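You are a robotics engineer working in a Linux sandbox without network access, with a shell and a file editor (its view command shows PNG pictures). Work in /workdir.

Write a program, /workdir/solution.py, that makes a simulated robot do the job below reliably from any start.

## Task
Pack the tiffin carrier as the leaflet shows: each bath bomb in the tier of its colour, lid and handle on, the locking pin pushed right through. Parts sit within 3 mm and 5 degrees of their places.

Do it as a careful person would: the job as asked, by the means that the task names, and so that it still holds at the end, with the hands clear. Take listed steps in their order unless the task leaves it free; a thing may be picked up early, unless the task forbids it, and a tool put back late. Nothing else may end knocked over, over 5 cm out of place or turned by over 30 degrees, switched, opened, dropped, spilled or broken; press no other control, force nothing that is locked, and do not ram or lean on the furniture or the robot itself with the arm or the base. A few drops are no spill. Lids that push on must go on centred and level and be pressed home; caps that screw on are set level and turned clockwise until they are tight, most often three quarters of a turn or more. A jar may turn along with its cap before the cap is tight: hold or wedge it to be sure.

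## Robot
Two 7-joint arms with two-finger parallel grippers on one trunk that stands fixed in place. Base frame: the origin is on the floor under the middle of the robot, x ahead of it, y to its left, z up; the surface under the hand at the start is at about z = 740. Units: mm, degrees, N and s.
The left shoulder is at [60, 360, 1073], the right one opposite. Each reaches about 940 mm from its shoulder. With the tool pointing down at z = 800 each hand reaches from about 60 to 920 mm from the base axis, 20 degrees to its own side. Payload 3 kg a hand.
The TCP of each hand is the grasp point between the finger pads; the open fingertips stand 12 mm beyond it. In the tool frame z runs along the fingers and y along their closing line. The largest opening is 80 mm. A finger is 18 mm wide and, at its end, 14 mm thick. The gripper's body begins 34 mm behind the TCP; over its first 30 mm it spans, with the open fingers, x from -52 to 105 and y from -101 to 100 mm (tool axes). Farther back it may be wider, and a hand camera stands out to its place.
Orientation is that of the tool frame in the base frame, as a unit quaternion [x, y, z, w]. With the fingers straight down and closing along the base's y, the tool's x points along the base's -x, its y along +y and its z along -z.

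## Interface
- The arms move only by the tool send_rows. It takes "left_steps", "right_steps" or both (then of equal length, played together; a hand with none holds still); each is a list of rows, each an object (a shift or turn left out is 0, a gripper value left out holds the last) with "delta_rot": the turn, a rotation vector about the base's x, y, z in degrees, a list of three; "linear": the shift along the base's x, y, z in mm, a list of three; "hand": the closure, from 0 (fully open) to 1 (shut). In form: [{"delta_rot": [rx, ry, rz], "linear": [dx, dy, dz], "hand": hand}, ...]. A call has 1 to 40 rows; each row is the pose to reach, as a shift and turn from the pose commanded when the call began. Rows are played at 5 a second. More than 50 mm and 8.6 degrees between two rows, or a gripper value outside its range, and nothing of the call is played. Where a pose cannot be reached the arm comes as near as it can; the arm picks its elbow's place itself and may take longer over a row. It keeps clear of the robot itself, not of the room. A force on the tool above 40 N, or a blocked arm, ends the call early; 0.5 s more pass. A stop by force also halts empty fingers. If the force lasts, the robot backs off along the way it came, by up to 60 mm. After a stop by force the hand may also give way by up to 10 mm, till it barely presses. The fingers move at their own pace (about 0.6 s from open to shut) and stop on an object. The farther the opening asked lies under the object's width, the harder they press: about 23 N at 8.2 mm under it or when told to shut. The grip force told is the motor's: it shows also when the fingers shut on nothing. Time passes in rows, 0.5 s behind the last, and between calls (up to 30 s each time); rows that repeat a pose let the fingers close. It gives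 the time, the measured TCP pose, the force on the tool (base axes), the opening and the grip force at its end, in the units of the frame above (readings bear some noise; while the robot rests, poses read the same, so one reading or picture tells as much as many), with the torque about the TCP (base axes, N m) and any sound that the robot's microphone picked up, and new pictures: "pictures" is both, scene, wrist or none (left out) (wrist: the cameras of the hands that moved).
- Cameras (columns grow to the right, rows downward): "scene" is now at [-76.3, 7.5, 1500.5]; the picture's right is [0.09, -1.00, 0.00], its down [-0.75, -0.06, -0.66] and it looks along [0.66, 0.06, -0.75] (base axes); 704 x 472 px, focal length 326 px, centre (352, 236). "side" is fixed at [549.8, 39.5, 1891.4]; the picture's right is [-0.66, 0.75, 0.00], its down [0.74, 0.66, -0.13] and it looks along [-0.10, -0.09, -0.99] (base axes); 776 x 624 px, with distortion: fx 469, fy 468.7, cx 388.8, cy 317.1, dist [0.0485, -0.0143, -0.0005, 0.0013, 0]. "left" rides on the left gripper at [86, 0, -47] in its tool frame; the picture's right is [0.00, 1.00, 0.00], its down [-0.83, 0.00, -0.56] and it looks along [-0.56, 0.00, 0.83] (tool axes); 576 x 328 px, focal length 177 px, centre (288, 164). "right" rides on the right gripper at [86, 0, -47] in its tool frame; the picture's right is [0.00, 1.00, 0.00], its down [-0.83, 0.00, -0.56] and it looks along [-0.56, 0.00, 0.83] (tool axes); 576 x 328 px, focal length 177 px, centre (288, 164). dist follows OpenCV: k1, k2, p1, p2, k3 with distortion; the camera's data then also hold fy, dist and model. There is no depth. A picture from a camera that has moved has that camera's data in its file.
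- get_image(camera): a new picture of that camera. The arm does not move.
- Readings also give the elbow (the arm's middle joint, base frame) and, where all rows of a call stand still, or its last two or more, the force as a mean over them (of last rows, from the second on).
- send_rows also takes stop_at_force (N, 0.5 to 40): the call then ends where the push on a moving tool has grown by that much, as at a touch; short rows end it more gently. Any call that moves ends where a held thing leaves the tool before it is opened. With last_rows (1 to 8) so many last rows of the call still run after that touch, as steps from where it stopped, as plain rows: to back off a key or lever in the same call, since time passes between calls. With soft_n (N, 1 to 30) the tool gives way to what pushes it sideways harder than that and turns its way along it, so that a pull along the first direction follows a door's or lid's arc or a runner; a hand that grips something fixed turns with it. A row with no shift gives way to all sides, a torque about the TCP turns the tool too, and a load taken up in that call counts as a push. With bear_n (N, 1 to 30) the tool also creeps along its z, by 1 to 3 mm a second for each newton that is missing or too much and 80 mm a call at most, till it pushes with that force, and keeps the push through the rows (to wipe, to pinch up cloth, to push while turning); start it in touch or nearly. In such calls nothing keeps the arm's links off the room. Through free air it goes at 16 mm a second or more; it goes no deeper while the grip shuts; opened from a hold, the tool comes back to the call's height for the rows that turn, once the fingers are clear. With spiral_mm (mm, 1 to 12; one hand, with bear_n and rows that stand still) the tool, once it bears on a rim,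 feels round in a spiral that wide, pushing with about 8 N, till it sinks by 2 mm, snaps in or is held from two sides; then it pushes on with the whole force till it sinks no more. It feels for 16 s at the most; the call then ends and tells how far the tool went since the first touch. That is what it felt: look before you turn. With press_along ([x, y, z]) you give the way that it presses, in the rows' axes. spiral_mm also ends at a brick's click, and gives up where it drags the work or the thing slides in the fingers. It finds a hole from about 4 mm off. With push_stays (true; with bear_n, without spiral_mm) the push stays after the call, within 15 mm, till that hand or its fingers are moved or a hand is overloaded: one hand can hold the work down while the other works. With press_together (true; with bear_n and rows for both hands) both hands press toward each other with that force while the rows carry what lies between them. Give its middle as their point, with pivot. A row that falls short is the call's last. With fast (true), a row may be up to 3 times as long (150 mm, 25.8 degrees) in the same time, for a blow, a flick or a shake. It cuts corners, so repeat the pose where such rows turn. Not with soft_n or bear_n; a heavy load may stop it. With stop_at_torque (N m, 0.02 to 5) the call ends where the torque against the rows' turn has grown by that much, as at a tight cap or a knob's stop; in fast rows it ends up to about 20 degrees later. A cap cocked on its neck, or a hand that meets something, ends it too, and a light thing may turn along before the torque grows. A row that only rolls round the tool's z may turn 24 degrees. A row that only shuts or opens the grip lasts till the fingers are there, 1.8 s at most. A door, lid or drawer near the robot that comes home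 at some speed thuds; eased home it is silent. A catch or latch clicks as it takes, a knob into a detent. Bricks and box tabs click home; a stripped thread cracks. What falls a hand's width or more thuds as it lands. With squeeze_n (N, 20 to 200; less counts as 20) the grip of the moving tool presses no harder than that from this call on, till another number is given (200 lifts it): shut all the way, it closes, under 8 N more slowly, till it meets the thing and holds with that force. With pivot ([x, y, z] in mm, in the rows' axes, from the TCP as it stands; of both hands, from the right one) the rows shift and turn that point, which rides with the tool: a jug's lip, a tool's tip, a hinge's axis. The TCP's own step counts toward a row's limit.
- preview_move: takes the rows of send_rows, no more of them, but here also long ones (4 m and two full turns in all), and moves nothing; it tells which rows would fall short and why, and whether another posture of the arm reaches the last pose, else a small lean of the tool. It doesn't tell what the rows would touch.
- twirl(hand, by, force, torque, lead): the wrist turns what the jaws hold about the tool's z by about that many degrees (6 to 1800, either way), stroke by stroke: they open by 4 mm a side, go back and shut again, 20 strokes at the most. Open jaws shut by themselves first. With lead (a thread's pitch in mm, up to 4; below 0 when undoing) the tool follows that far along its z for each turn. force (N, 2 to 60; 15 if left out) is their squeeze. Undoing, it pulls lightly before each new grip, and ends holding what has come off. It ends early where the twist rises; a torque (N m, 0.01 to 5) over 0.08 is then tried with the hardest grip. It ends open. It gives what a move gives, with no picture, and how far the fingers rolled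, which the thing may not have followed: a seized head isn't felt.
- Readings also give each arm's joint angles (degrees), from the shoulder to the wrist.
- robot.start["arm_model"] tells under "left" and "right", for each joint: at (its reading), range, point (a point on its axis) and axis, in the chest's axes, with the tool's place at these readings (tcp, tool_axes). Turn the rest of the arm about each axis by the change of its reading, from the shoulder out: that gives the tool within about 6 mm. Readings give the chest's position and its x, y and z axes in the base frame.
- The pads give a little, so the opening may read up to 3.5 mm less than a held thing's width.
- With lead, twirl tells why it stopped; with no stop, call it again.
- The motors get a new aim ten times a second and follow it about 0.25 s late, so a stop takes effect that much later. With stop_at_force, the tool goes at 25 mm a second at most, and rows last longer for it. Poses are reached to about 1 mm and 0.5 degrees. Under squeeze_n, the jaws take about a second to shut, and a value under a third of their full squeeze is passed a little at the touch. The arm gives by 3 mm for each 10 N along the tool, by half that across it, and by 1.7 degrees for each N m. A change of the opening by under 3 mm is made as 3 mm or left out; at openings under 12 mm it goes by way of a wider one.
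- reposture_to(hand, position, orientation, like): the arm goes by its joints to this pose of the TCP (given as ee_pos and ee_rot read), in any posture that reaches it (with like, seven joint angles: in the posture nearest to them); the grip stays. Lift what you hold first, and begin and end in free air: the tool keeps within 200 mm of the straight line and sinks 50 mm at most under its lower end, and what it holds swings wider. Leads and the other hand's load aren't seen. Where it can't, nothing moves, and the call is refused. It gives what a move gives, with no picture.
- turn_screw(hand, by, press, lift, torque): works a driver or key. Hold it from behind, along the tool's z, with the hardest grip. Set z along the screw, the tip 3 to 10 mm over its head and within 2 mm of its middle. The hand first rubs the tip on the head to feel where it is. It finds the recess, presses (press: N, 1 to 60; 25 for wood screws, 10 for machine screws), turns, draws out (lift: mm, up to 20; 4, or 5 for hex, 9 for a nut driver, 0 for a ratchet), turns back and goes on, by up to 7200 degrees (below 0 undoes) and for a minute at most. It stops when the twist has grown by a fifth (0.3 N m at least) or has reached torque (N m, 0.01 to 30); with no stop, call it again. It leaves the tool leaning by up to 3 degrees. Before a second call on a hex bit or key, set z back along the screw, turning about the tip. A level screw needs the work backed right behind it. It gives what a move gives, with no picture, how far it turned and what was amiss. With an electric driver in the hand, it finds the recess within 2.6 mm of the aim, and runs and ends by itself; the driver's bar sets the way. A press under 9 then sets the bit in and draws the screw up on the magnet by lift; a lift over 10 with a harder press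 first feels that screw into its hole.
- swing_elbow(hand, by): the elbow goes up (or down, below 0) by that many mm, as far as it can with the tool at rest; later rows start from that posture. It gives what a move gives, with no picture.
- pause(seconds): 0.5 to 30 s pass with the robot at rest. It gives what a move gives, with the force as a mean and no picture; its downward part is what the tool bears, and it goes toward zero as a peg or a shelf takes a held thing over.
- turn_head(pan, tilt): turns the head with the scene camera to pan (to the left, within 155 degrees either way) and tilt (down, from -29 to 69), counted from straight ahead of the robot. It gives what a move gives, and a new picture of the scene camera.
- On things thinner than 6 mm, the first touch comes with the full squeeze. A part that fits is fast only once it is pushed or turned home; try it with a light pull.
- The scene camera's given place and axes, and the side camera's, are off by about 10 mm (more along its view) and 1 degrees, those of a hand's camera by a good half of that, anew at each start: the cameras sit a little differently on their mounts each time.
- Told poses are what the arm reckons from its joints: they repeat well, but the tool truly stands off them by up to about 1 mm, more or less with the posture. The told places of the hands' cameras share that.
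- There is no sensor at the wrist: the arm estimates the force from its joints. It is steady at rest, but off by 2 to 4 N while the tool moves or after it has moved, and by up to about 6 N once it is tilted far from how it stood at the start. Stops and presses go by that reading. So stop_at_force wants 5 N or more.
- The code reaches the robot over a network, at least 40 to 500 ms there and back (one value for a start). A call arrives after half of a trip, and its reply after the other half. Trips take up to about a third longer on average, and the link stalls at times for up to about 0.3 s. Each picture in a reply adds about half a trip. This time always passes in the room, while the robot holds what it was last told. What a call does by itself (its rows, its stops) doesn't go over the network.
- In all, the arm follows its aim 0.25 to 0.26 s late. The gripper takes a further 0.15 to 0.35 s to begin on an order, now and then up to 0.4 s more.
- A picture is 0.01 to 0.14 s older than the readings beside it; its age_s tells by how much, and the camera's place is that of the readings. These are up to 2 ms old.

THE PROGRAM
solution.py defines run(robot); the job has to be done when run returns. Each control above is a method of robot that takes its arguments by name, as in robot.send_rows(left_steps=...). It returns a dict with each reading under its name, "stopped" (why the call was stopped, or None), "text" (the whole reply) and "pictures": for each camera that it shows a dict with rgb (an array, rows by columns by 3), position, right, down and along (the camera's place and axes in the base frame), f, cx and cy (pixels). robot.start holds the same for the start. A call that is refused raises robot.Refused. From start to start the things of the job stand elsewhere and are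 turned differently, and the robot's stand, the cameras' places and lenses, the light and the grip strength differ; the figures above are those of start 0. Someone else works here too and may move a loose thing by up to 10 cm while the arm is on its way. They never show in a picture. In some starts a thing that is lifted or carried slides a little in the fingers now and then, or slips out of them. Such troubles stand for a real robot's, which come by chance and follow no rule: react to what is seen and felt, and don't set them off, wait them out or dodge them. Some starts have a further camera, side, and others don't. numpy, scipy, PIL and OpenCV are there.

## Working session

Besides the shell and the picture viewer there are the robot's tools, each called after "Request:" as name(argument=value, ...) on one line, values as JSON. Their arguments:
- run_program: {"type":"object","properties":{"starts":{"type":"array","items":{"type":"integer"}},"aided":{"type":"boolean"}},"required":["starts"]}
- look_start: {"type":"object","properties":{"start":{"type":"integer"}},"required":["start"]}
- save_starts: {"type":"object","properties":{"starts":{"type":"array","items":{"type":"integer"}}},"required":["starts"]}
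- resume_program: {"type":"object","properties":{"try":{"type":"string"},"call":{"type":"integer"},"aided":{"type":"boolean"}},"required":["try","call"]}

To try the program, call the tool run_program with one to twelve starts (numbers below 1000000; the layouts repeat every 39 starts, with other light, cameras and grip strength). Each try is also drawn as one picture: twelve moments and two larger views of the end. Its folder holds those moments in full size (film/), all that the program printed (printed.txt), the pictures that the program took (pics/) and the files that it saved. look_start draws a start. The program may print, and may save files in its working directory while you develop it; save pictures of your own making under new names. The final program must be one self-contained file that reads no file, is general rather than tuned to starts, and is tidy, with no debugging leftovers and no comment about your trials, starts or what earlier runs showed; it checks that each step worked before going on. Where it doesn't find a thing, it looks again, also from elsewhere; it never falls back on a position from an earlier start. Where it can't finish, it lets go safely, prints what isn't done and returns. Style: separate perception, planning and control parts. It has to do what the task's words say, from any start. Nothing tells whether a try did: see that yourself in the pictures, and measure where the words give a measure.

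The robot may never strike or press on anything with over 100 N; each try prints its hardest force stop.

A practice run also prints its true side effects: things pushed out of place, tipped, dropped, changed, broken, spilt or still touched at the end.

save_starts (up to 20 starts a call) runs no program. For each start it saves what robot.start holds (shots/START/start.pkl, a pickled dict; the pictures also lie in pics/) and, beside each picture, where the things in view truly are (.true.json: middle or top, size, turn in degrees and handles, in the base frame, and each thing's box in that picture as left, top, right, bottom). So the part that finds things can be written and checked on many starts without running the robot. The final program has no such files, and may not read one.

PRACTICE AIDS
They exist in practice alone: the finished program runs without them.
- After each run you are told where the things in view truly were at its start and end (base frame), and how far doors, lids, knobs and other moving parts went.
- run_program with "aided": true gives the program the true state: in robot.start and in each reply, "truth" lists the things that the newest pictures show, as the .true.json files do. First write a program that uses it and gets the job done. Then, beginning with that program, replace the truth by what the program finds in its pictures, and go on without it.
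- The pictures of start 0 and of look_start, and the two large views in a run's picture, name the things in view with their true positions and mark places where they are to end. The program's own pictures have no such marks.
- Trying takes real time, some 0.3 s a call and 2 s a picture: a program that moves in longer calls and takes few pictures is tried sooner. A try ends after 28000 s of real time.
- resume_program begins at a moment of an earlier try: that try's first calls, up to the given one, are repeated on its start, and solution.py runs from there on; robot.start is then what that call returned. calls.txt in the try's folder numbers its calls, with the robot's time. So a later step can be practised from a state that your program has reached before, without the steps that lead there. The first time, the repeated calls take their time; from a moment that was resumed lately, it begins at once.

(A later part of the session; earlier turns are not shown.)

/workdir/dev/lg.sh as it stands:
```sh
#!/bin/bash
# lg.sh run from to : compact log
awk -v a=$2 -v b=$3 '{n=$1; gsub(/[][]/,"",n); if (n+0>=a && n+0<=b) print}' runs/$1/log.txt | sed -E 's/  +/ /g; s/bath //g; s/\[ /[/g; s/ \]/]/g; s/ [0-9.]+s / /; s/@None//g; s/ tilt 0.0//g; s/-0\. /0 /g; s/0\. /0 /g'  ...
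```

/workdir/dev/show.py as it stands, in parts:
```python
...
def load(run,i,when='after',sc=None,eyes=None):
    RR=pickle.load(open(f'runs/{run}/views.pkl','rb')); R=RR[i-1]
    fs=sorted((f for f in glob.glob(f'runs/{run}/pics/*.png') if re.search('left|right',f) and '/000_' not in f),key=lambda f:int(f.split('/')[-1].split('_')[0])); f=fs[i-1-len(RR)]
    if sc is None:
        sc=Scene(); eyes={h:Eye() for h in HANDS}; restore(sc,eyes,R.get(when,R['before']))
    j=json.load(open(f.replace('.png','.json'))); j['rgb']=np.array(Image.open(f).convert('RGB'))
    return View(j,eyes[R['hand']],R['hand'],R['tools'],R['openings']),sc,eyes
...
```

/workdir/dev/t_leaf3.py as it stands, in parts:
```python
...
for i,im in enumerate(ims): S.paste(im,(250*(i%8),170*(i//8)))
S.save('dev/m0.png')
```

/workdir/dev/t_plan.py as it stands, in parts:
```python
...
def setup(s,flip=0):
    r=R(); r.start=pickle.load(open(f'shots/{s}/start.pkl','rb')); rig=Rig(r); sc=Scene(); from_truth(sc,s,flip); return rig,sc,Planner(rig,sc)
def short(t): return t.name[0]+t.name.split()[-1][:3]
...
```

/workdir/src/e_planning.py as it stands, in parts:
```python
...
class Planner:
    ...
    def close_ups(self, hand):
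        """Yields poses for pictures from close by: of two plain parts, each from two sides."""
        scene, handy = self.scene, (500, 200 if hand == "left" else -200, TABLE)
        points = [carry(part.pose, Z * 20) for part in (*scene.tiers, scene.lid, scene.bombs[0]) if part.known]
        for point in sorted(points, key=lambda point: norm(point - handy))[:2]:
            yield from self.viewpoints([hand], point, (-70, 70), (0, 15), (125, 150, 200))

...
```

```bash
cd /workdir && F='cpu\|elbow\|reposture\|align\| at \|track'; dev/lg.sh 069_start201 75 122 "$F" 200 | head -60; echo ------; dev/lg.sh 069_start202 92 110 "$F" 200 | head -40
```

```text
[79] go left [817. 506. 819.] [0.7 0.4] [-16 60 7 63 -7 57 -125] dq 7.0
[80] pic [24] green tier [817.4 506. 740.] yaw -95.9 sup 0.78/124 ERR [0.4 1. 0.] 0.1
[81] slide True miss [0.6 -0.1 -0.8 -0.2 0 -0.3] F [0.9 1.7 -0.6]
[82] pic [25] green tier [817.3 506.1 740.] yaw -95.8 sup 0.84/122 ERR [0.3 1.1 0.] 0.2
[82] left [0.5 -0.1 -0.8 -0.2 0 -0.3]
[83] slide True miss [0.3 -0.4 -0.5 -0.2 0 -0.3] F [0.4 0.7 -0.4]
[85] grip left 50.6 -> 50.8 0.1
[87] grip left 40 -> 39.7 0.1
[89] in_tier 27 green tier True [1.5 1.] ERR [0.2 0 -0.8]
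[89] INJECT ASKEW green bomb
[89] ADVANCE green bomb green tier []
[90] grip left 16 -> 15.7 0.0
[90] route left [817. 506. 831.] [831. 452. 842.] [831. 452. 822.] [28, 1] 0s
[95] go left [831. 452. 822.] [0.5 0.2] [22 58 -34 86 -32 23 93] dq 8.0
[96] pic [28] green tier [818.1 508.1 740.] yaw -99.3 sup 0.64/151 ERR [1.1 1.1 0.] -0.3
[97] slide True miss [-0.3 1. -1.4 0.5 -0.2 -0.] F [1.3 -0.1 6.6]
[98] pic [28, 29] green tier [817.9 507.6 740.] yaw -99.2 sup 0.64/328 ERR [0.9 0.6 0.] -0.2
[99] slide True miss [0.1 0.1 -0.8 0.1 0 -0.] F [2.4 0.2 4.6]
[100] grip left 0 -> 2.6 29.0
[102] TRUEMOVE pink tier [725. 356. 760 -61. 2.] -> [714. 361. 759. -61. 0.] tool [853. 483.3 818.6]
[102] pic [30] green tier@left slip [0 0.4 1.8 1.7 -0.7 2.2] sup 0.67/171 ERR [-0.3 1.3 0.2] 1.0
[102] ADVANCE green bomb green tier []
[102] route left [853. 483. 819.] [853. 483. 1119.] [342. 139. 1040.] [342. 139. 820.] [9, 22, 7] 6s
[106] go left [342. 139. 820.] [0.8 0.4] [40 9 -15 155 77 48 -158] dq 19.0
[107] pic [31] green tier@left slip [0 0.4 1.3 2.7 -0.5 2.] sup 0.75/169 ERR [-0.1 -1.3 0.3] 0.4 T1
[107] left [0.4 0 0.7 -1. -0.8 0.6]
[108] STOPPED send_rows stopped in row 20 (left hand): the force on the tool changed by as much as was asked; the 
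[108] SOUND ['heard: crash']
[108] slide False miss [0.5 1.3 -0.4 0.5 0.1 -0.] F [1.7 1. 2.8]
[109] pic [32] green tier@left slip [0.6 0 1.5 1.4 -0.5 3.3] sup 0.84/174 ERR [-0.1 1.4 0.3] -0.0 T129
[110] slide True miss [0.3 0.2 0.4 -0.2 0 -0.1] F [0.9 0.6 2.1]
[111] pic [33] green tier@left slip [0.7 0.1 1.9 1.4 -0.4 3.3] sup 0.83/174 ERR [-0.3 1.6 0.2] 0.0 T130
[111] left [0.3 -0.1 0.1 -0.3 0 -0.]
[112] STOPPED send_rows stopped in row 20 (left hand): the force on the tool changed by as much as was asked; the 
[112] slide False miss [0.2 0.4 0.7 -0.3 0 -0.2] F [-3.9 -1.5 -4.1]
[113] pic [34] green tier@left slip [0.1 0 1.1 1.6 -0.7 2.4] sup 0.75/171 ERR [0.6 -0.7 -0.4] 0.6 T1
[113] left [0.7 -0.4 0.4 -0.3 -0.8 -0.6]
[114] slide True miss [0.5 -0.5 -0.7 0 -0.1 -0.1] F [-3. 0.1 -3.4]
[115] pic [35] green tier@left slip [0 0.3 1.2 1.9 -0.6 2.4] sup 0.77/170 ERR [0.2 -1.4 0.1] 0.6 T1
[117] SOUND ['heard: thud']
[117] grip left 11.6 -> 11.6 0.0
[119] FIND [36] green tier 0.0 ERR [-713. 45. 740.] 8.0 T180
[119] LOSE green tier {'name': 'green tier', 'centre': [1093.0, 75.0, 19.0], 'size': [108.0, 88.0, 38.0], 'yaw': -98.0, 'tilt': 180, 'foot_top_z': [0.0, 38.0]}
[119] TROUBLE the green tier isn't where it was
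[119] ADVANCE green bomb green tier [green tier]
[119] route left [356. 174. 826.] [356. 174. 976.] [338. 96. 892.] [5, 24] 1s
------
[92] grip left 0 -> 2.4 41.2
[94] pic [30] green tier@left slip [0.3 0.4 0.8 -2.5 -0.7 -3.5] sup 0.47/176 ERR [-0.8 -0.6 -0.] -0.0 T1
[94] ADVANCE green bomb green tier []
[94] route left [656. 348. 818.] [382. 242. 839.] [382. 242. 819.] [15, 1] 0s
[97] go left [382. 242. 819.] [0.7 0.4] [17 17 14 141 -32 65 -192] dq 19.0
[98] pic [31] green tier@left slip [-0.1 0.7 0.6 -2.7 -0.7 -3.2] sup 0.70/173 ERR [-0.9 1. 0.6] 0.2 T1
[98] left [-0.1 0.1 -0.6 0.2 -0.1 -0.2]
[99] slide False miss [-0.7 45.7 -6.2 -63.6 -0.7 -0.1] F [-1.9 -0.6 2.]
[100] pic [32] green tier@left slip [1.3 0.8 1.2 -2.1 -0.6 -3.3] sup 0.72/174 ERR [0 0 0.1] -0.5 T67
[100] TROUBLE the green tier isn't over its place
[101] slide True miss [0.7 0.5 0.3 0 0 0.] F [-1. 0.3 0.2]
[101] ADVANCE green bomb green tier []
[101] route left [383. 286. 820.] [383. 286. 1040.] [400 430 1330.] [7, 17] 0s
[105] TROUBLE the left arm didn't get there: it fell short
[105] ADVANCE green bomb green tier []
[105] route left [386. 311. 1094.] [400 430 1330.] [14] 0s
[107] TROUBLE the left arm didn't get there: it fell short
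[107] ADVANCE green bomb green tier []
[107] route left [386. 311. 1096.] [400 430 1330.] [14] 0s
[109] TROUBLE the left arm didn't get there: it fell short
[109] ADVANCE green bomb green tier []
[109] route left [386. 311. 1099.] [400 430 1330.] [14] 0s
```

View /workdir/runs/069_start201/film.png

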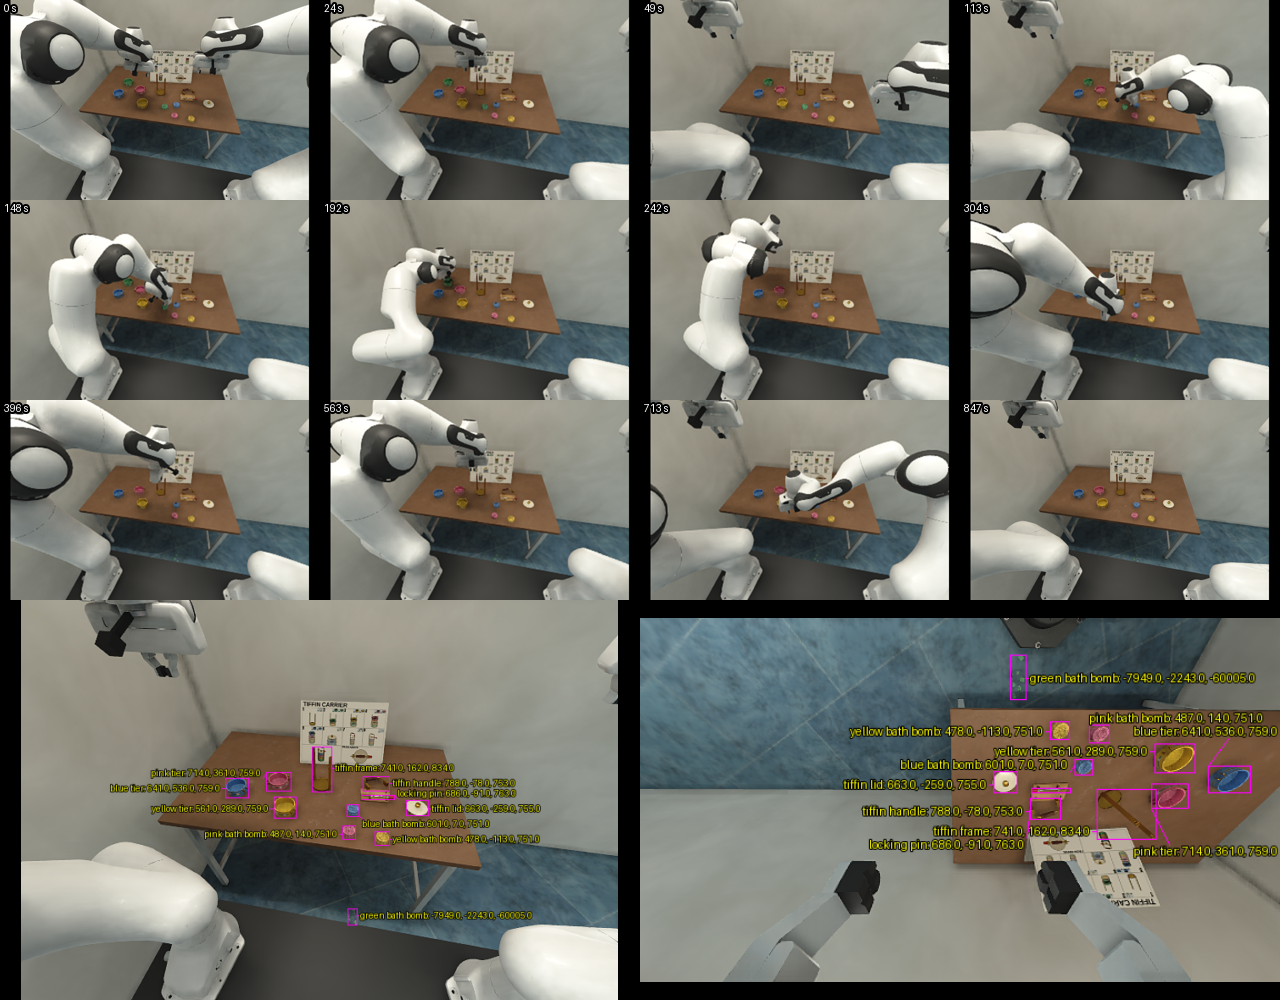

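```bash
cd /workdir && ls shots | tr '\n' ' '; ls shots/6 shots/6/pics; cat src/c_perception.py | head -120
```

```text
0 1 10 11 12 13 14 15 16 17 18 19 2 20 21 22 23 24 25 26 27 28 29 3 30 31 32 33 34 35 36 37 38 4 5 6 7 8 9 shots/6:
pics
start.pkl

shots/6/pics:
000_left.json
000_left.png
000_left.true.json
000_right.json
000_right.png
000_right.true.json
000_scene.json
000_scene.png
000_scene.true.json
000_side.json
000_side.png
000_side.true.json
# ======================================================================================
# Perception
# ======================================================================================

# Each material's hues, as (log red/green, log green/blue) less the table's own.
PALETTE = {
    "table": [(0.0, 0.0)],
    "green": [(-0.91, 0.13), (-0.68, 0.0)],
    "blue": [(-0.72, -0.66), (-0.55, -0.53)],
    "pink": [(0.5, -0.55), (0.25, -0.46)],
    "brass": [(-0.1, 0.46), (0.15, 0.5), (-0.05, 0.8)],
    "red": [(0.75, -0.45), (1.0, -0.4)],
    "grip": [(0.2, -0.12), (0.35, -0.1)],
    "white": [(-0.26, -0.23)],
    "wood": [(-0.03, 0.17)],
}
GLOSS = PALETTE["brass"] + [(-0.15, 0.16)]  # yellow with the sheen of a rim; it serves only to follow an outline
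LOOKS_LIKE = {"yellow": "brass", "steel": "white", "paper": "white"}
CONFUSED_WITH = {"pink": ("red",), "brass": ("wood",), "gloss": ("brass", "wood")}


def sample(image, pixels, border=0.0):
    """The image's values at pixel positions of any shape, interpolated."""
    flat = pixels.reshape(-1, 2).astype(np.float32)
    width = 1024
    grid = np.zeros(((len(flat) // width + 1) * width, 2), np.float32)
    grid[:len(flat)] = flat
    values = cv2.remap(image, grid.reshape(-1, width, 2), None, cv2.INTER_LINEAR, borderValue=(border,) * 3)
    return values.reshape((-1,) + image.shape[2:])[:len(flat)].reshape(pixels.shape[:-1] + image.shape[2:])


class Eye:
    """What is known of one hand's camera: how it really sits on its mount, and how it shows the table's colour."""

    def __init__(self):
        self.correction = np.eye(4)
        self.table_hues = []


class View:
    """One picture of a hand's camera, with the state of both hands at that moment."""

    def __init__(self, picture, eye, hand, tools, openings):
        axes = np.column_stack([picture["right"], picture["down"], picture["along"]])
        self.told = pose(picture["position"], Rotation.from_matrix(axes).as_matrix())
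        self.focal, self.middle = picture["f"], np.array([picture["cx"], picture["cy"]]) - 0.5
        self.rgb = np.asarray(picture["rgb"], np.float32)
        self.eye, self.hand, self.tools, self.openings = eye, hand, tools, openings
        self.arm_error = np.zeros(6)
        if len(eye.table_hues) < 6:
            hue = self.hue()
            brown = hue[(np.abs(hue - (0.36, 0.32)) < 0.22).all(-1)]
            if len(brown) > 0.15 * hue[..., 0].size:
                eye.table_hues.append(np.median(brown, 0))

    @property
    def camera(self):
        return self.told @ self.eye.correction

    def nudge(self, step):
        """Corrects the told pose of the hand that took the picture."""
        motion = moved(self.told, step) @ inv(self.told)
        self.told, self.tools[self.hand] = motion @ self.told, motion @ self.tools[self.hand]
        self.arm_error = self.arm_error + step

    def place(self, thing):
        return thing.placed(self.tools)

    def project(self, points):
        return self.pixels(carry(inv(self.camera), points))

    def pixels(self, local):
        pixels = local[..., :2] / np.maximum(local[..., 2:], 1.0) * self.focal + self.middle
        return np.where(local[..., 2:] > 10, pixels, -1e3)

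    def rays(self, pixels):
        flat = np.column_stack([(pixels - self.middle) / self.focal, np.ones(len(pixels))])
        return unit(flat @ self.camera[:3, :3].T)

    @cached_property
    def open_sight(self):
        """1 where the picture isn't covered by the camera's own hand."""
        mask = np.ones(self.rgb.shape[:2], np.float32)
        for solid in fingers(round(self.openings[self.hand])):
            outline = cv2.convexHull(self.project(carry(self.tools[self.hand], solid.corners)).astype(np.int32))
            cv2.fillConvexPoly(mask, outline, 0.0)
        mask[-16:] = 0
        return cv2.erode(mask, np.ones((5, 5)), borderValue=0)

    def hue(self):
        logs = np.log(cv2.GaussianBlur(self.rgb, (0, 0), 0.7) + 4)
        return logs[..., :2] - logs[..., 1:]

    @cached_property
    def maps(self):
        """For each material, how much each pixel looks like it, from 0 to 255."""
        red, blue = cv2.split(self.hue() - np.median(self.eye.table_hues or [(0.3, 0.32)], 0).astype(np.float32))
        gaps, maps = {name: np.minimum.reduce([cv2.magnitude(red - a, blue - b) for a, b in hues])
                      for name, hues in dict(PALETTE, gloss=GLOSS).items()}, {}
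        for name, gap in gaps.items():
            rival = np.minimum.reduce([gaps[other] for other in set(PALETTE) - {name, *CONFUSED_WITH.get(name, ())}])
            maps[name] = np.clip(0.5 + (rival - gap) / 0.2, 0, 1) * self.open_sight
        maps["white"] *= np.clip((self.rgb.mean(-1) - 25) / 85, 0, 1)  # black has the same hue
        return {name: (255 * values).astype(np.uint8) for name, values in maps.items()}

    def shows(self, material, pixels):
        """How much the picture looks like the material at these positions, from 0 to 1."""
        return sample(self.maps[LOOKS_LIKE.get(material, material)], pixels) / np.float32(255)

    def trace(self, pixels, things):
        """The range and the material of what the models put at each pixel."""
        rays, eye = self.rays(pixels), self.camera[:3, 3]
        ranges, materials = np.full(len(rays), np.inf), np.full(len(rays), "", "U8")
        bodies = [(thing.solids, self.place(thing)) for thing in things]
        bodies += [(hand_solids(self.openings[hand]), tool) for hand, tool in self.tools.items() if hand != self.hand]
        for solids, frame in bodies:
            local_eye, local_rays = carry(inv(frame), eye), rays @ frame[:3, :3]
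            for solid in solids:
                hits = solid.first_hit(local_eye, local_rays)
                materials[hits < ranges] = LOOKS_LIKE.get(solid.material, solid.material)
```

```bash
cd /workdir && cat > dev/t_table.py <<'EOF'
import pickle, json, numpy as np, cv2
tiles=[]
for s in range(39):
    st=pickle.load(open(f'shots/{s}/start.pkl','rb')); p=st['pictures']['scene']
    tr=json.load(open(f'shots/{s}/pics/000_scene.true.json'))
    if isinstance(tr,dict): tr=tr.get('things',list(tr.values()))
    gx,gy=np.mgrid[1200:100:-5,850:-750:-5]
    P=np.dstack([gx,gy,np.full(gx.shape,740.)])-p['position']
    z=P@p['along']; u=P@p['right']/z*p['f']+p['cx']; v=P@p['down']/z*p['f']+p['cy']
    im=cv2.remap(np.asarray(p['rgb']),u.astype('f'),v.astype('f'),cv2.INTER_LINEAR)[...,::-1].copy()
    for x in (250,340):
        cv2.line(im,(0,(1200-x)//5),(320,(1200-x)//5),(0,0,255) if x==340 else (255,255,0),1)
    cv2.putText(im,str(s),(3,16),0,0.6,(0,255,255),2)
    tiles.append(cv2.resize(im,(240,165),interpolation=cv2.INTER_AREA))
tiles+= [tiles[0]*0]*(42-len(tiles))
cv2.imwrite('dev/m0.png',np.vstack([np.hstack(tiles[i:i+6]) for i in range(0,42,6)]))
EOF
python dev/t_table.py
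```

```text
(no output)
```

View /workdir/dev/m0.png

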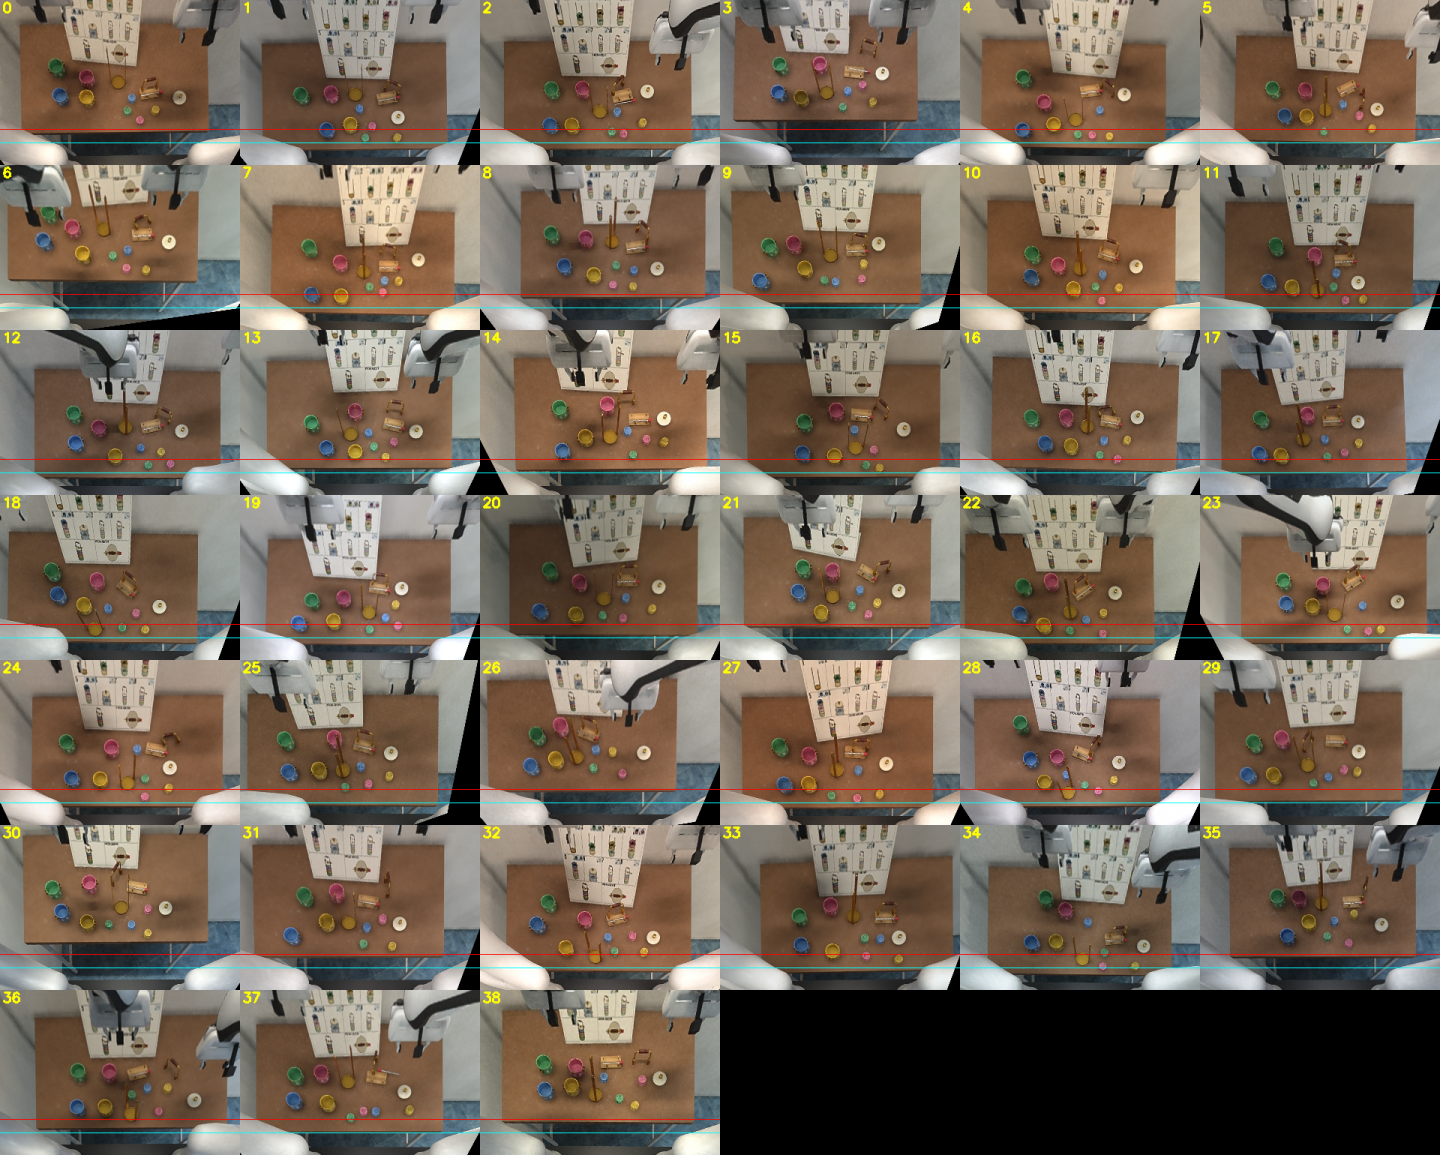

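```bash
cd /workdir && mkdir -p /tmp/src_tip && cp src/* /tmp/src_tip/ && cp /tmp/src_before_tip/* src/ && cat dev/rv.py dev/common.py dev/t_survey.py dev/t_route.py | head -150; grep -n NEAR_EDGE src/*; cat src/d_kinematics.py
```

```text
import sys; sys.path.insert(0,'dev')
from ba0 import *
from PIL import ImageDraw
CAL={'left':np.array([-4.74,.98,-6.23,-.22,-.32,.75]),'right':np.array([2.6,3.3,-4.3,-.33,-.33,.42])}
def grid(f,O,A,B,ur,vr,s,gain=1.0,step=5):
    v=load(f); c=CAL['left' if 'left' in f else 'right']; A=np.array(A,float);B=np.array(B,float)
    w,h=int((ur[1]-ur[0])*s),int((vr[1]-vr[0])*s)
    im,_,_=rect(v,c,np.array(O)+A*ur[0]+B*vr[1],A/s,-B/s,w,h)
    im=Image.fromarray((255*np.clip(im/255.*gain,0,1)**.8).astype(np.uint8)); d=ImageDraw.Draw(im)
    for u in range(int(np.ceil(ur[0]/step))*step,int(ur[1])+1,step):
        d.text(((u-ur[0])*s+2,0),str(u),fill=(0,255,255))
        for t in range(int(np.ceil(vr[0]/step))*step,int(vr[1])+1,step):
            x,y=(u-ur[0])*s,(vr[1]-t)*s; d.line([x-2,y,x+2,y],fill=(0,255,255)); d.line([x,y-2,x,y+2],fill=(0,255,255)); d.text((0,y),str(t),fill=(0,255,255))
    return im
def sheet(ims,cols,out='dev/a.png'):
    rows=[ims[i:i+cols] for i in range(0,len(ims),cols)]
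    W=Image.new('RGB',(max(sum(i.width+4 for i in r) for r in rows),sum(max(i.height for i in r)+4 for r in rows))); y=0
    for r in rows:
        x=0
        for i in r: W.paste(i,(x,y)); x+=i.width+4
        y+=max(i.height for i in r)+4
    W.save(out)
def ax(a): return np.array([np.cos(np.radians(a)),np.sin(np.radians(a)),0]),np.array([-np.sin(np.radians(a)),np.cos(np.radians(a)),0])
Z=np.array([0,0,1.])
import sys,glob,json,pickle,time,os,re
os.environ.setdefault('OMP_NUM_THREADS','1'); os.environ.setdefault('OPENBLAS_NUM_THREADS','1')
for f in sorted(glob.glob('/workdir/src/[a-f]_*.py')): exec(compile(open(f).read(),f,'exec'))
from PIL import Image, ImageDraw
cv2.setNumThreads(1)
np.set_printoptions(suppress=True,linewidth=200,precision=2)
MOUNT0=pose((85.8,0,-47.7),np.array([[0,1,0],[-0.8263,0,-0.5632],[-0.5632,0,0.8263]]).T)
def LV(f,eyes,opening=80):
    j=json.load(open(f.replace('.png','.json'))); j['rgb']=np.array(Image.open(f).convert('RGB')); h='left' if 'left' in f else 'right'
    v=View(j,eyes[h],h,{},{h:opening}); v.tools[h]=v.told@inv(MOUNT0); v.name=f; return v
def truth(s):
    T={}
    for f in glob.glob(f'/workdir/shots/{s%39}/pics/*.true.json'):
        for t in json.load(open(f))['things']: T[t['name'].replace('tiffin ','')]=t
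    return T
def summary(thing,placed):
    c=carry(placed,(thing.corners.min(0)+thing.corners.max(0))/2); return c,bearing(placed[:,0]),angle_between(placed[:3,2],Z)
def overlay(v,scene,things,sc=3,pad=12,gain=1.4,full=False):
    cs=[Contour(v,t,scene.known()) for t in things if t.known]; cs=[c for c in cs if len(c)]
    im=cv2.resize(np.clip(v.rgb*gain,0,255).astype(np.uint8),None,fx=sc,fy=sc,interpolation=cv2.INTER_CUBIC); A=[]
    for c in cs:
        px=v.project(carry(v.place(c.thing),c.local)); o,w=c.measure(2); A.append(px)
        for p,oo,ww in zip(px,o,w): cv2.circle(im,tuple(((p+.5)*sc-.5).round().astype(int)),1 if sc>1.6 else 0,(0,255,255) if ww>.25 and abs(oo)<1.3 else (255,0,0),-1)
    if A and not full:
        A=np.vstack(A); a=np.maximum((A.min(0)-pad)*sc,0).astype(int); b=((A.max(0)+pad)*sc).astype(int); im=im[a[1]:b[1],a[0]:b[0]]
    return Image.fromarray(im).rotate(180)
def sheet(ims,cols,out='/workdir/dev/m0.png'):
    rows=[ims[i:i+cols] for i in range(0,len(ims),cols)]
    W=Image.new('RGB',(max(sum(i.width+4 for i in r) for r in rows),sum(max(i.height for i in r)+4 for r in rows))); y=0
    for r in rows:
        x=0
        for i in r: W.paste(i,(x,y)); x+=i.width+4
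        y+=max(i.height for i in r)+4
    W.save(out)
# t_survey.py runs : redo the survey on logged pictures
exec(open('/workdir/dev/show.py').read().split("if __name__")[0])
import resource
for run in sys.argv[1:]:
    RR=pickle.load(open(f'runs/{run}/views.pkl','rb')); first=min(int(re.search(r'state(\d+)',f).group(1)) for f in glob.glob(f'runs/{run}/state*.pkl'))
    RR=[R for R in RR if R['calls']<=first]; n=sum(all(p is None for _,p in R['before']['things'].values()) for R in RR)
    t0=time.process_time(); sc=Scene(); eyes={h:Eye() for h in HANDS}; views=[load(run,R['index'],sc=sc,eyes=eyes)[0] for R in RR[:n]]
    plain=[p for p in (*sc.tiers,*sc.bombs,sc.lid) if sc.find(views,p,least=0.15)]
    sc.fit(views,plain,(6,4,2.5,2),calibrate=True); sup={p:sc.find(views,p) for p in sc.parts}; sc.find(views,sc.rest); sc.find_leaflet(views)
    views+=[load(run,R['index'],sc=sc,eyes=eyes)[0] for R in RR[n:]]
    sc.fit(views,[p for p in sc.parts if sup[p]],(4,2.5,1.5),calibrate=True)
    T={}
    for R in RR: T.update(R['truth'])
    E={t.name:norm((carry(t.pose,t.middle)-T[t.name]['centre'])[:2]) if t.known else 999 for t in sc.things if t.name in T}
    print(run,n,len(RR),f'{time.process_time()-t0:.0f}s',resource.getrusage(0).ru_maxrss//1024,'MB','min sup %.2f'%min(sup.values()),{k:round(e) for k,e in E.items() if e>2.5},flush=True)
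exec(open('/workdir/dev/show.py').read().split("if __name__")[0])
class FakeRig:
    def __init__(s,st,tools,openings):
        s.tools,s.openings,s.arm_model=tools,openings,st['model']; s.reading={'chest position':st['chest'][0],'chest axes':st['chest'][1]}
    def joints(s,h): return s.pl.posture(h,s.tools[h])
def fake(st,tools,openings):
    sc=Scene(); eyes={h:Eye() for h in HANDS}; restore(sc,eyes,st); rig=FakeRig(st,tools,openings); rig.pl=Planner(rig,sc); return sc,rig,rig.pl
if 't_route' in sys.argv[0]:
    st=pickle.load(open('runs/018_start0/state149.pkl','rb'))
    v=pickle.load(open('runs/018_start0/views.pkl','rb'))[35]; w=pickle.load(open('runs/020_start0/views.pkl','rb'))
    sc,rig,pl=fake(st,v['tools'],dict(left=62.4,right=80))
    for end in (w[0]['tools']['left'],):
        legs=pl.route('left',end)
        for l in legs: print(len(l),l[0][:3,3],l[-1][:3,3])
        r=pl.room('left')
        for l in legs: print([round(r.gap(hand_solids(62),[p]),1) for p in l])
    print(r.gap(hand_solids(62),[v['tools']['left']]))
src/b_models.py:6:TABLE, NEAR_EDGE = 740.0, 250.0  # its height, and the x from which on there surely is table
src/e_planning.py:234:            inland = (np.array(tools) @ load.pose @ (*load.middle, 1))[:, 0] - NEAR_EDGE if loaded else np.inf
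src/e_planning.py:313:            off_table = (eye[0] + (TABLE - eye[2]) * rays[:, 0] / rays[:, 2] < NEAR_EDGE).mean()
src/e_planning.py:350:        return 4 * (self.planner.goal(aim, way[0])[0, 3] < NEAR_EDGE)
# ======================================================================================
# Planning
# ======================================================================================

class Kinematics:
    """One arm's geometry. Of the postures that reach a pose it takes the one with the least twist in the arm."""

    TWISTS = np.array([0, 0, 2, 0, 1, 0]) * 1e-3
    COLUMN, MOVING, FOREARM, HAND = slice(0, 6), slice(6, None), slice(13, 20), slice(20, None)  # of the spheres

    def __init__(self, model, chest):
        self.readings, self.ranges = np.array(model["at"]), np.array(model["range"])
        self.points, self.axes = carry(chest, model["point"]), unit(model["axis"]) @ chest[:3, :3].T
        self.tool = chest @ pose(model["tcp"], Rotation.from_matrix(np.transpose(model["tool_axes"])).as_matrix())
        # Short of the stops, of a stretched elbow and of a flipped wrist. Close to its shoulder the arm gains
        # a little beyond the elbow's stop by twisting the forearm, as far as that isn't twisted already.
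        self.usable = np.clip(self.ranges + ((0, 0), (0, 0), (0, 0), (0, 5), (0, 0), (10, 0), (10, -10)),
                              np.array([-130, -80, -70, 38, -100, -90, -360])[:, None],
                              np.array([130, 85, 70, 180, 100, 150, 360])[:, None])
        self.doubtful = []  # poses of which the real arm fell short

    def forward(self, joints):
        """For each row of joint angles: the tool's pose, and each joint's place and axis."""
        turn, offset = np.tile(np.eye(3), (len(joints), 1, 1)), np.zeros((len(joints), 3))
        points, axes = [], []
        for point, axis, change in zip(self.points, self.axes, (joints - self.readings).T):
            points.append(turn @ point + offset)
            axes.append(turn @ axis)
            turn = turn @ Rotation.from_rotvec(np.outer(change, axis), degrees=True).as_matrix()
            offset = points[-1] - turn @ point
        frames = np.tile(np.eye(4), (len(joints), 1, 1))
        frames[:, :3, :3], frames[:, :3, 3] = turn, offset
        return frames @ self.tool, np.stack(points, 1), np.stack(axes, 1)

    def solve(self, targets):
        """The joint angles for each tool pose, and the strain: 0 at ease, rising near a limit, infinite beyond."""
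        targets = np.array(targets)
        joints = np.tile([0.0, 15, 0, 105, 0, 60, 0], (len(targets), 1))
        joints[:, 0] = bearing((targets[:, :3, 3] - self.points[0]).T) * self.axes[0, 2]
        for _ in range(20):
            tools, points, axes = self.forward(joints)
            error = np.hstack([targets[:, :3, 3] - tools[:, :3, 3], 200 * (targets[:, :3, 2] - tools[:, :3, 2])])
            slopes = np.radians(np.dstack([np.cross(axes, tools[:, None, :3, 3] - points),
                                           200 * np.cross(axes, tools[:, None, :3, 2])]))[:, :6]
            stiffness = slopes @ slopes.transpose(0, 2, 1) + np.diag(self.TWISTS + 1e-3)
            step = np.linalg.solve(stiffness, slopes @ error[..., None] - (self.TWISTS * joints[:, :6])[..., None])[..., 0]
            joints[:, :6] += step / np.maximum(1, np.abs(step).max(1, keepdims=True) / 20)
        have, want = tools[:, :3, 0], targets[:, :3, 0]
        roll = np.degrees(np.arctan2((np.cross(have, want) * axes[:, 6]).sum(1), (have * want).sum(1)))
        joints[:, 6] = wrap(roll - self.ranges[6].mean()) + self.ranges[6].mean()
        margins = np.minimum(joints - self.usable[:, 0], self.usable[:, 1] - joints)
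        margins[:, 3] = np.minimum(margins[:, 3], self.usable[3, 1] - joints[:, 3] - np.abs(joints[:, 4]) / 12)
        strain = np.clip(1 - margins / (30, 25, 40, 22, 50, 20, 35), 0, 1) ** 2 @ (4, 4, 4, 12, 4, 4, 4)
        return joints, np.where((norm(error, axis=1) < 1) & (margins > 0).all(1), strain, np.inf)

    def doubts(self, targets):
        """For each tool pose, a cost if the real arm has fallen short of it; infinite if it has done so twice."""
        misses = sum(norm((targets - doubt)[:, :3] * (100, 100, 100, 1), axis=(1, 2)) < 25 for doubt in self.doubtful)
        return np.where(misses > 1, np.inf, 20 * misses)

    def elbow_height(self, joints):
        return self.forward(joints[None])[1][0, 3, 2]

    def spheres(self, joints):
        """Balls around the column, the upper arm, the forearm, the wrist and the hand, as centres and radii."""
        tools, points, axes = self.forward(np.atleast_2d(joints))
        shoulder, elbow, wrist = points[:, 0], points[:, 3], points[:, 4]
        centres = [shoulder - Z * drop for drop in (280, 190, 100)]
        centres += [shoulder + axes[:, 1] * side for side in (-60, 0, 60)]
        centres += [shoulder + (elbow - shoulder) * t for t in (0.33, 0.66)]
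        centres += [elbow + axes[:, 3] * side for side in (-30, 0, 30)]
        # Toward the wrist the forearm swings out to the robot's middle.
        forearm = [(0.2, 0, 72), (0.4, 25, 68), (0.6, 70, 50), (0.8, 82, 48), (1, 80, 54), (1, 25, 58), (1, -25, 56)]
        inward = axes[:, 5] * -np.sign(self.points[0, 1])
        centres += [elbow + (wrist - elbow) * t + inward * side for t, side, _ in forearm]
        centres += [(wrist + tools[:, :3] @ (0, 0, -220, 1)) / 2 + inward * side for side in (20, -20)]
        hand = [(0, 0, -255, 55), (0, 0, -195, 55), (0, 0, -130, 55), (0, -65, -130, 42), (0, 0, -65, 55),
                (0, 72, -65, 46), (0, -72, -65, 46), (88, 0, -66, 30), (0, 28, -10, 34), (0, -28, -10, 34)]
        centres += [tools[:, :3] @ (*ball[:3], 1) for ball in hand]
        return np.stack(centres, 1), np.array([85] * 11 + [ball[2] for ball in forearm] + [58] * 2 + [ball[3] for ball in hand])
```

```bash
cd /workdir && grep -l "fell short" runs/0[3-6]*/log.txt | while read f; do echo $f $(grep -c "fell short" $f); done; grep -h "has left the fingers" -B2 runs/0[4-6]*/log.txt | grep LOSE | sed -E "s/.*LOSE ([a-z ]*) .*'centre': (\[[^]]*\]).*/\1 \2/" | awk '{print $NF}' | tr -d ']' | sort -n | tail -15 | tr '\n' ' '
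```

```text
runs/031_start17/log.txt 12
runs/031_start18/log.txt 22
runs/040_start12/log.txt 1
runs/040_start2/log.txt 2
runs/042_start104/log.txt 19
runs/047_start140/log.txt 1
runs/047_start144/log.txt 1
runs/067_start193/log.txt 13
runs/069_start200/log.txt 24
runs/069_start202/log.txt 28
803.0 804.0 820.0 833.0 850.0 867.0 867.0 869.0 895.0 895.0 901.0 901.0 901.0 908.0 942.0 
```

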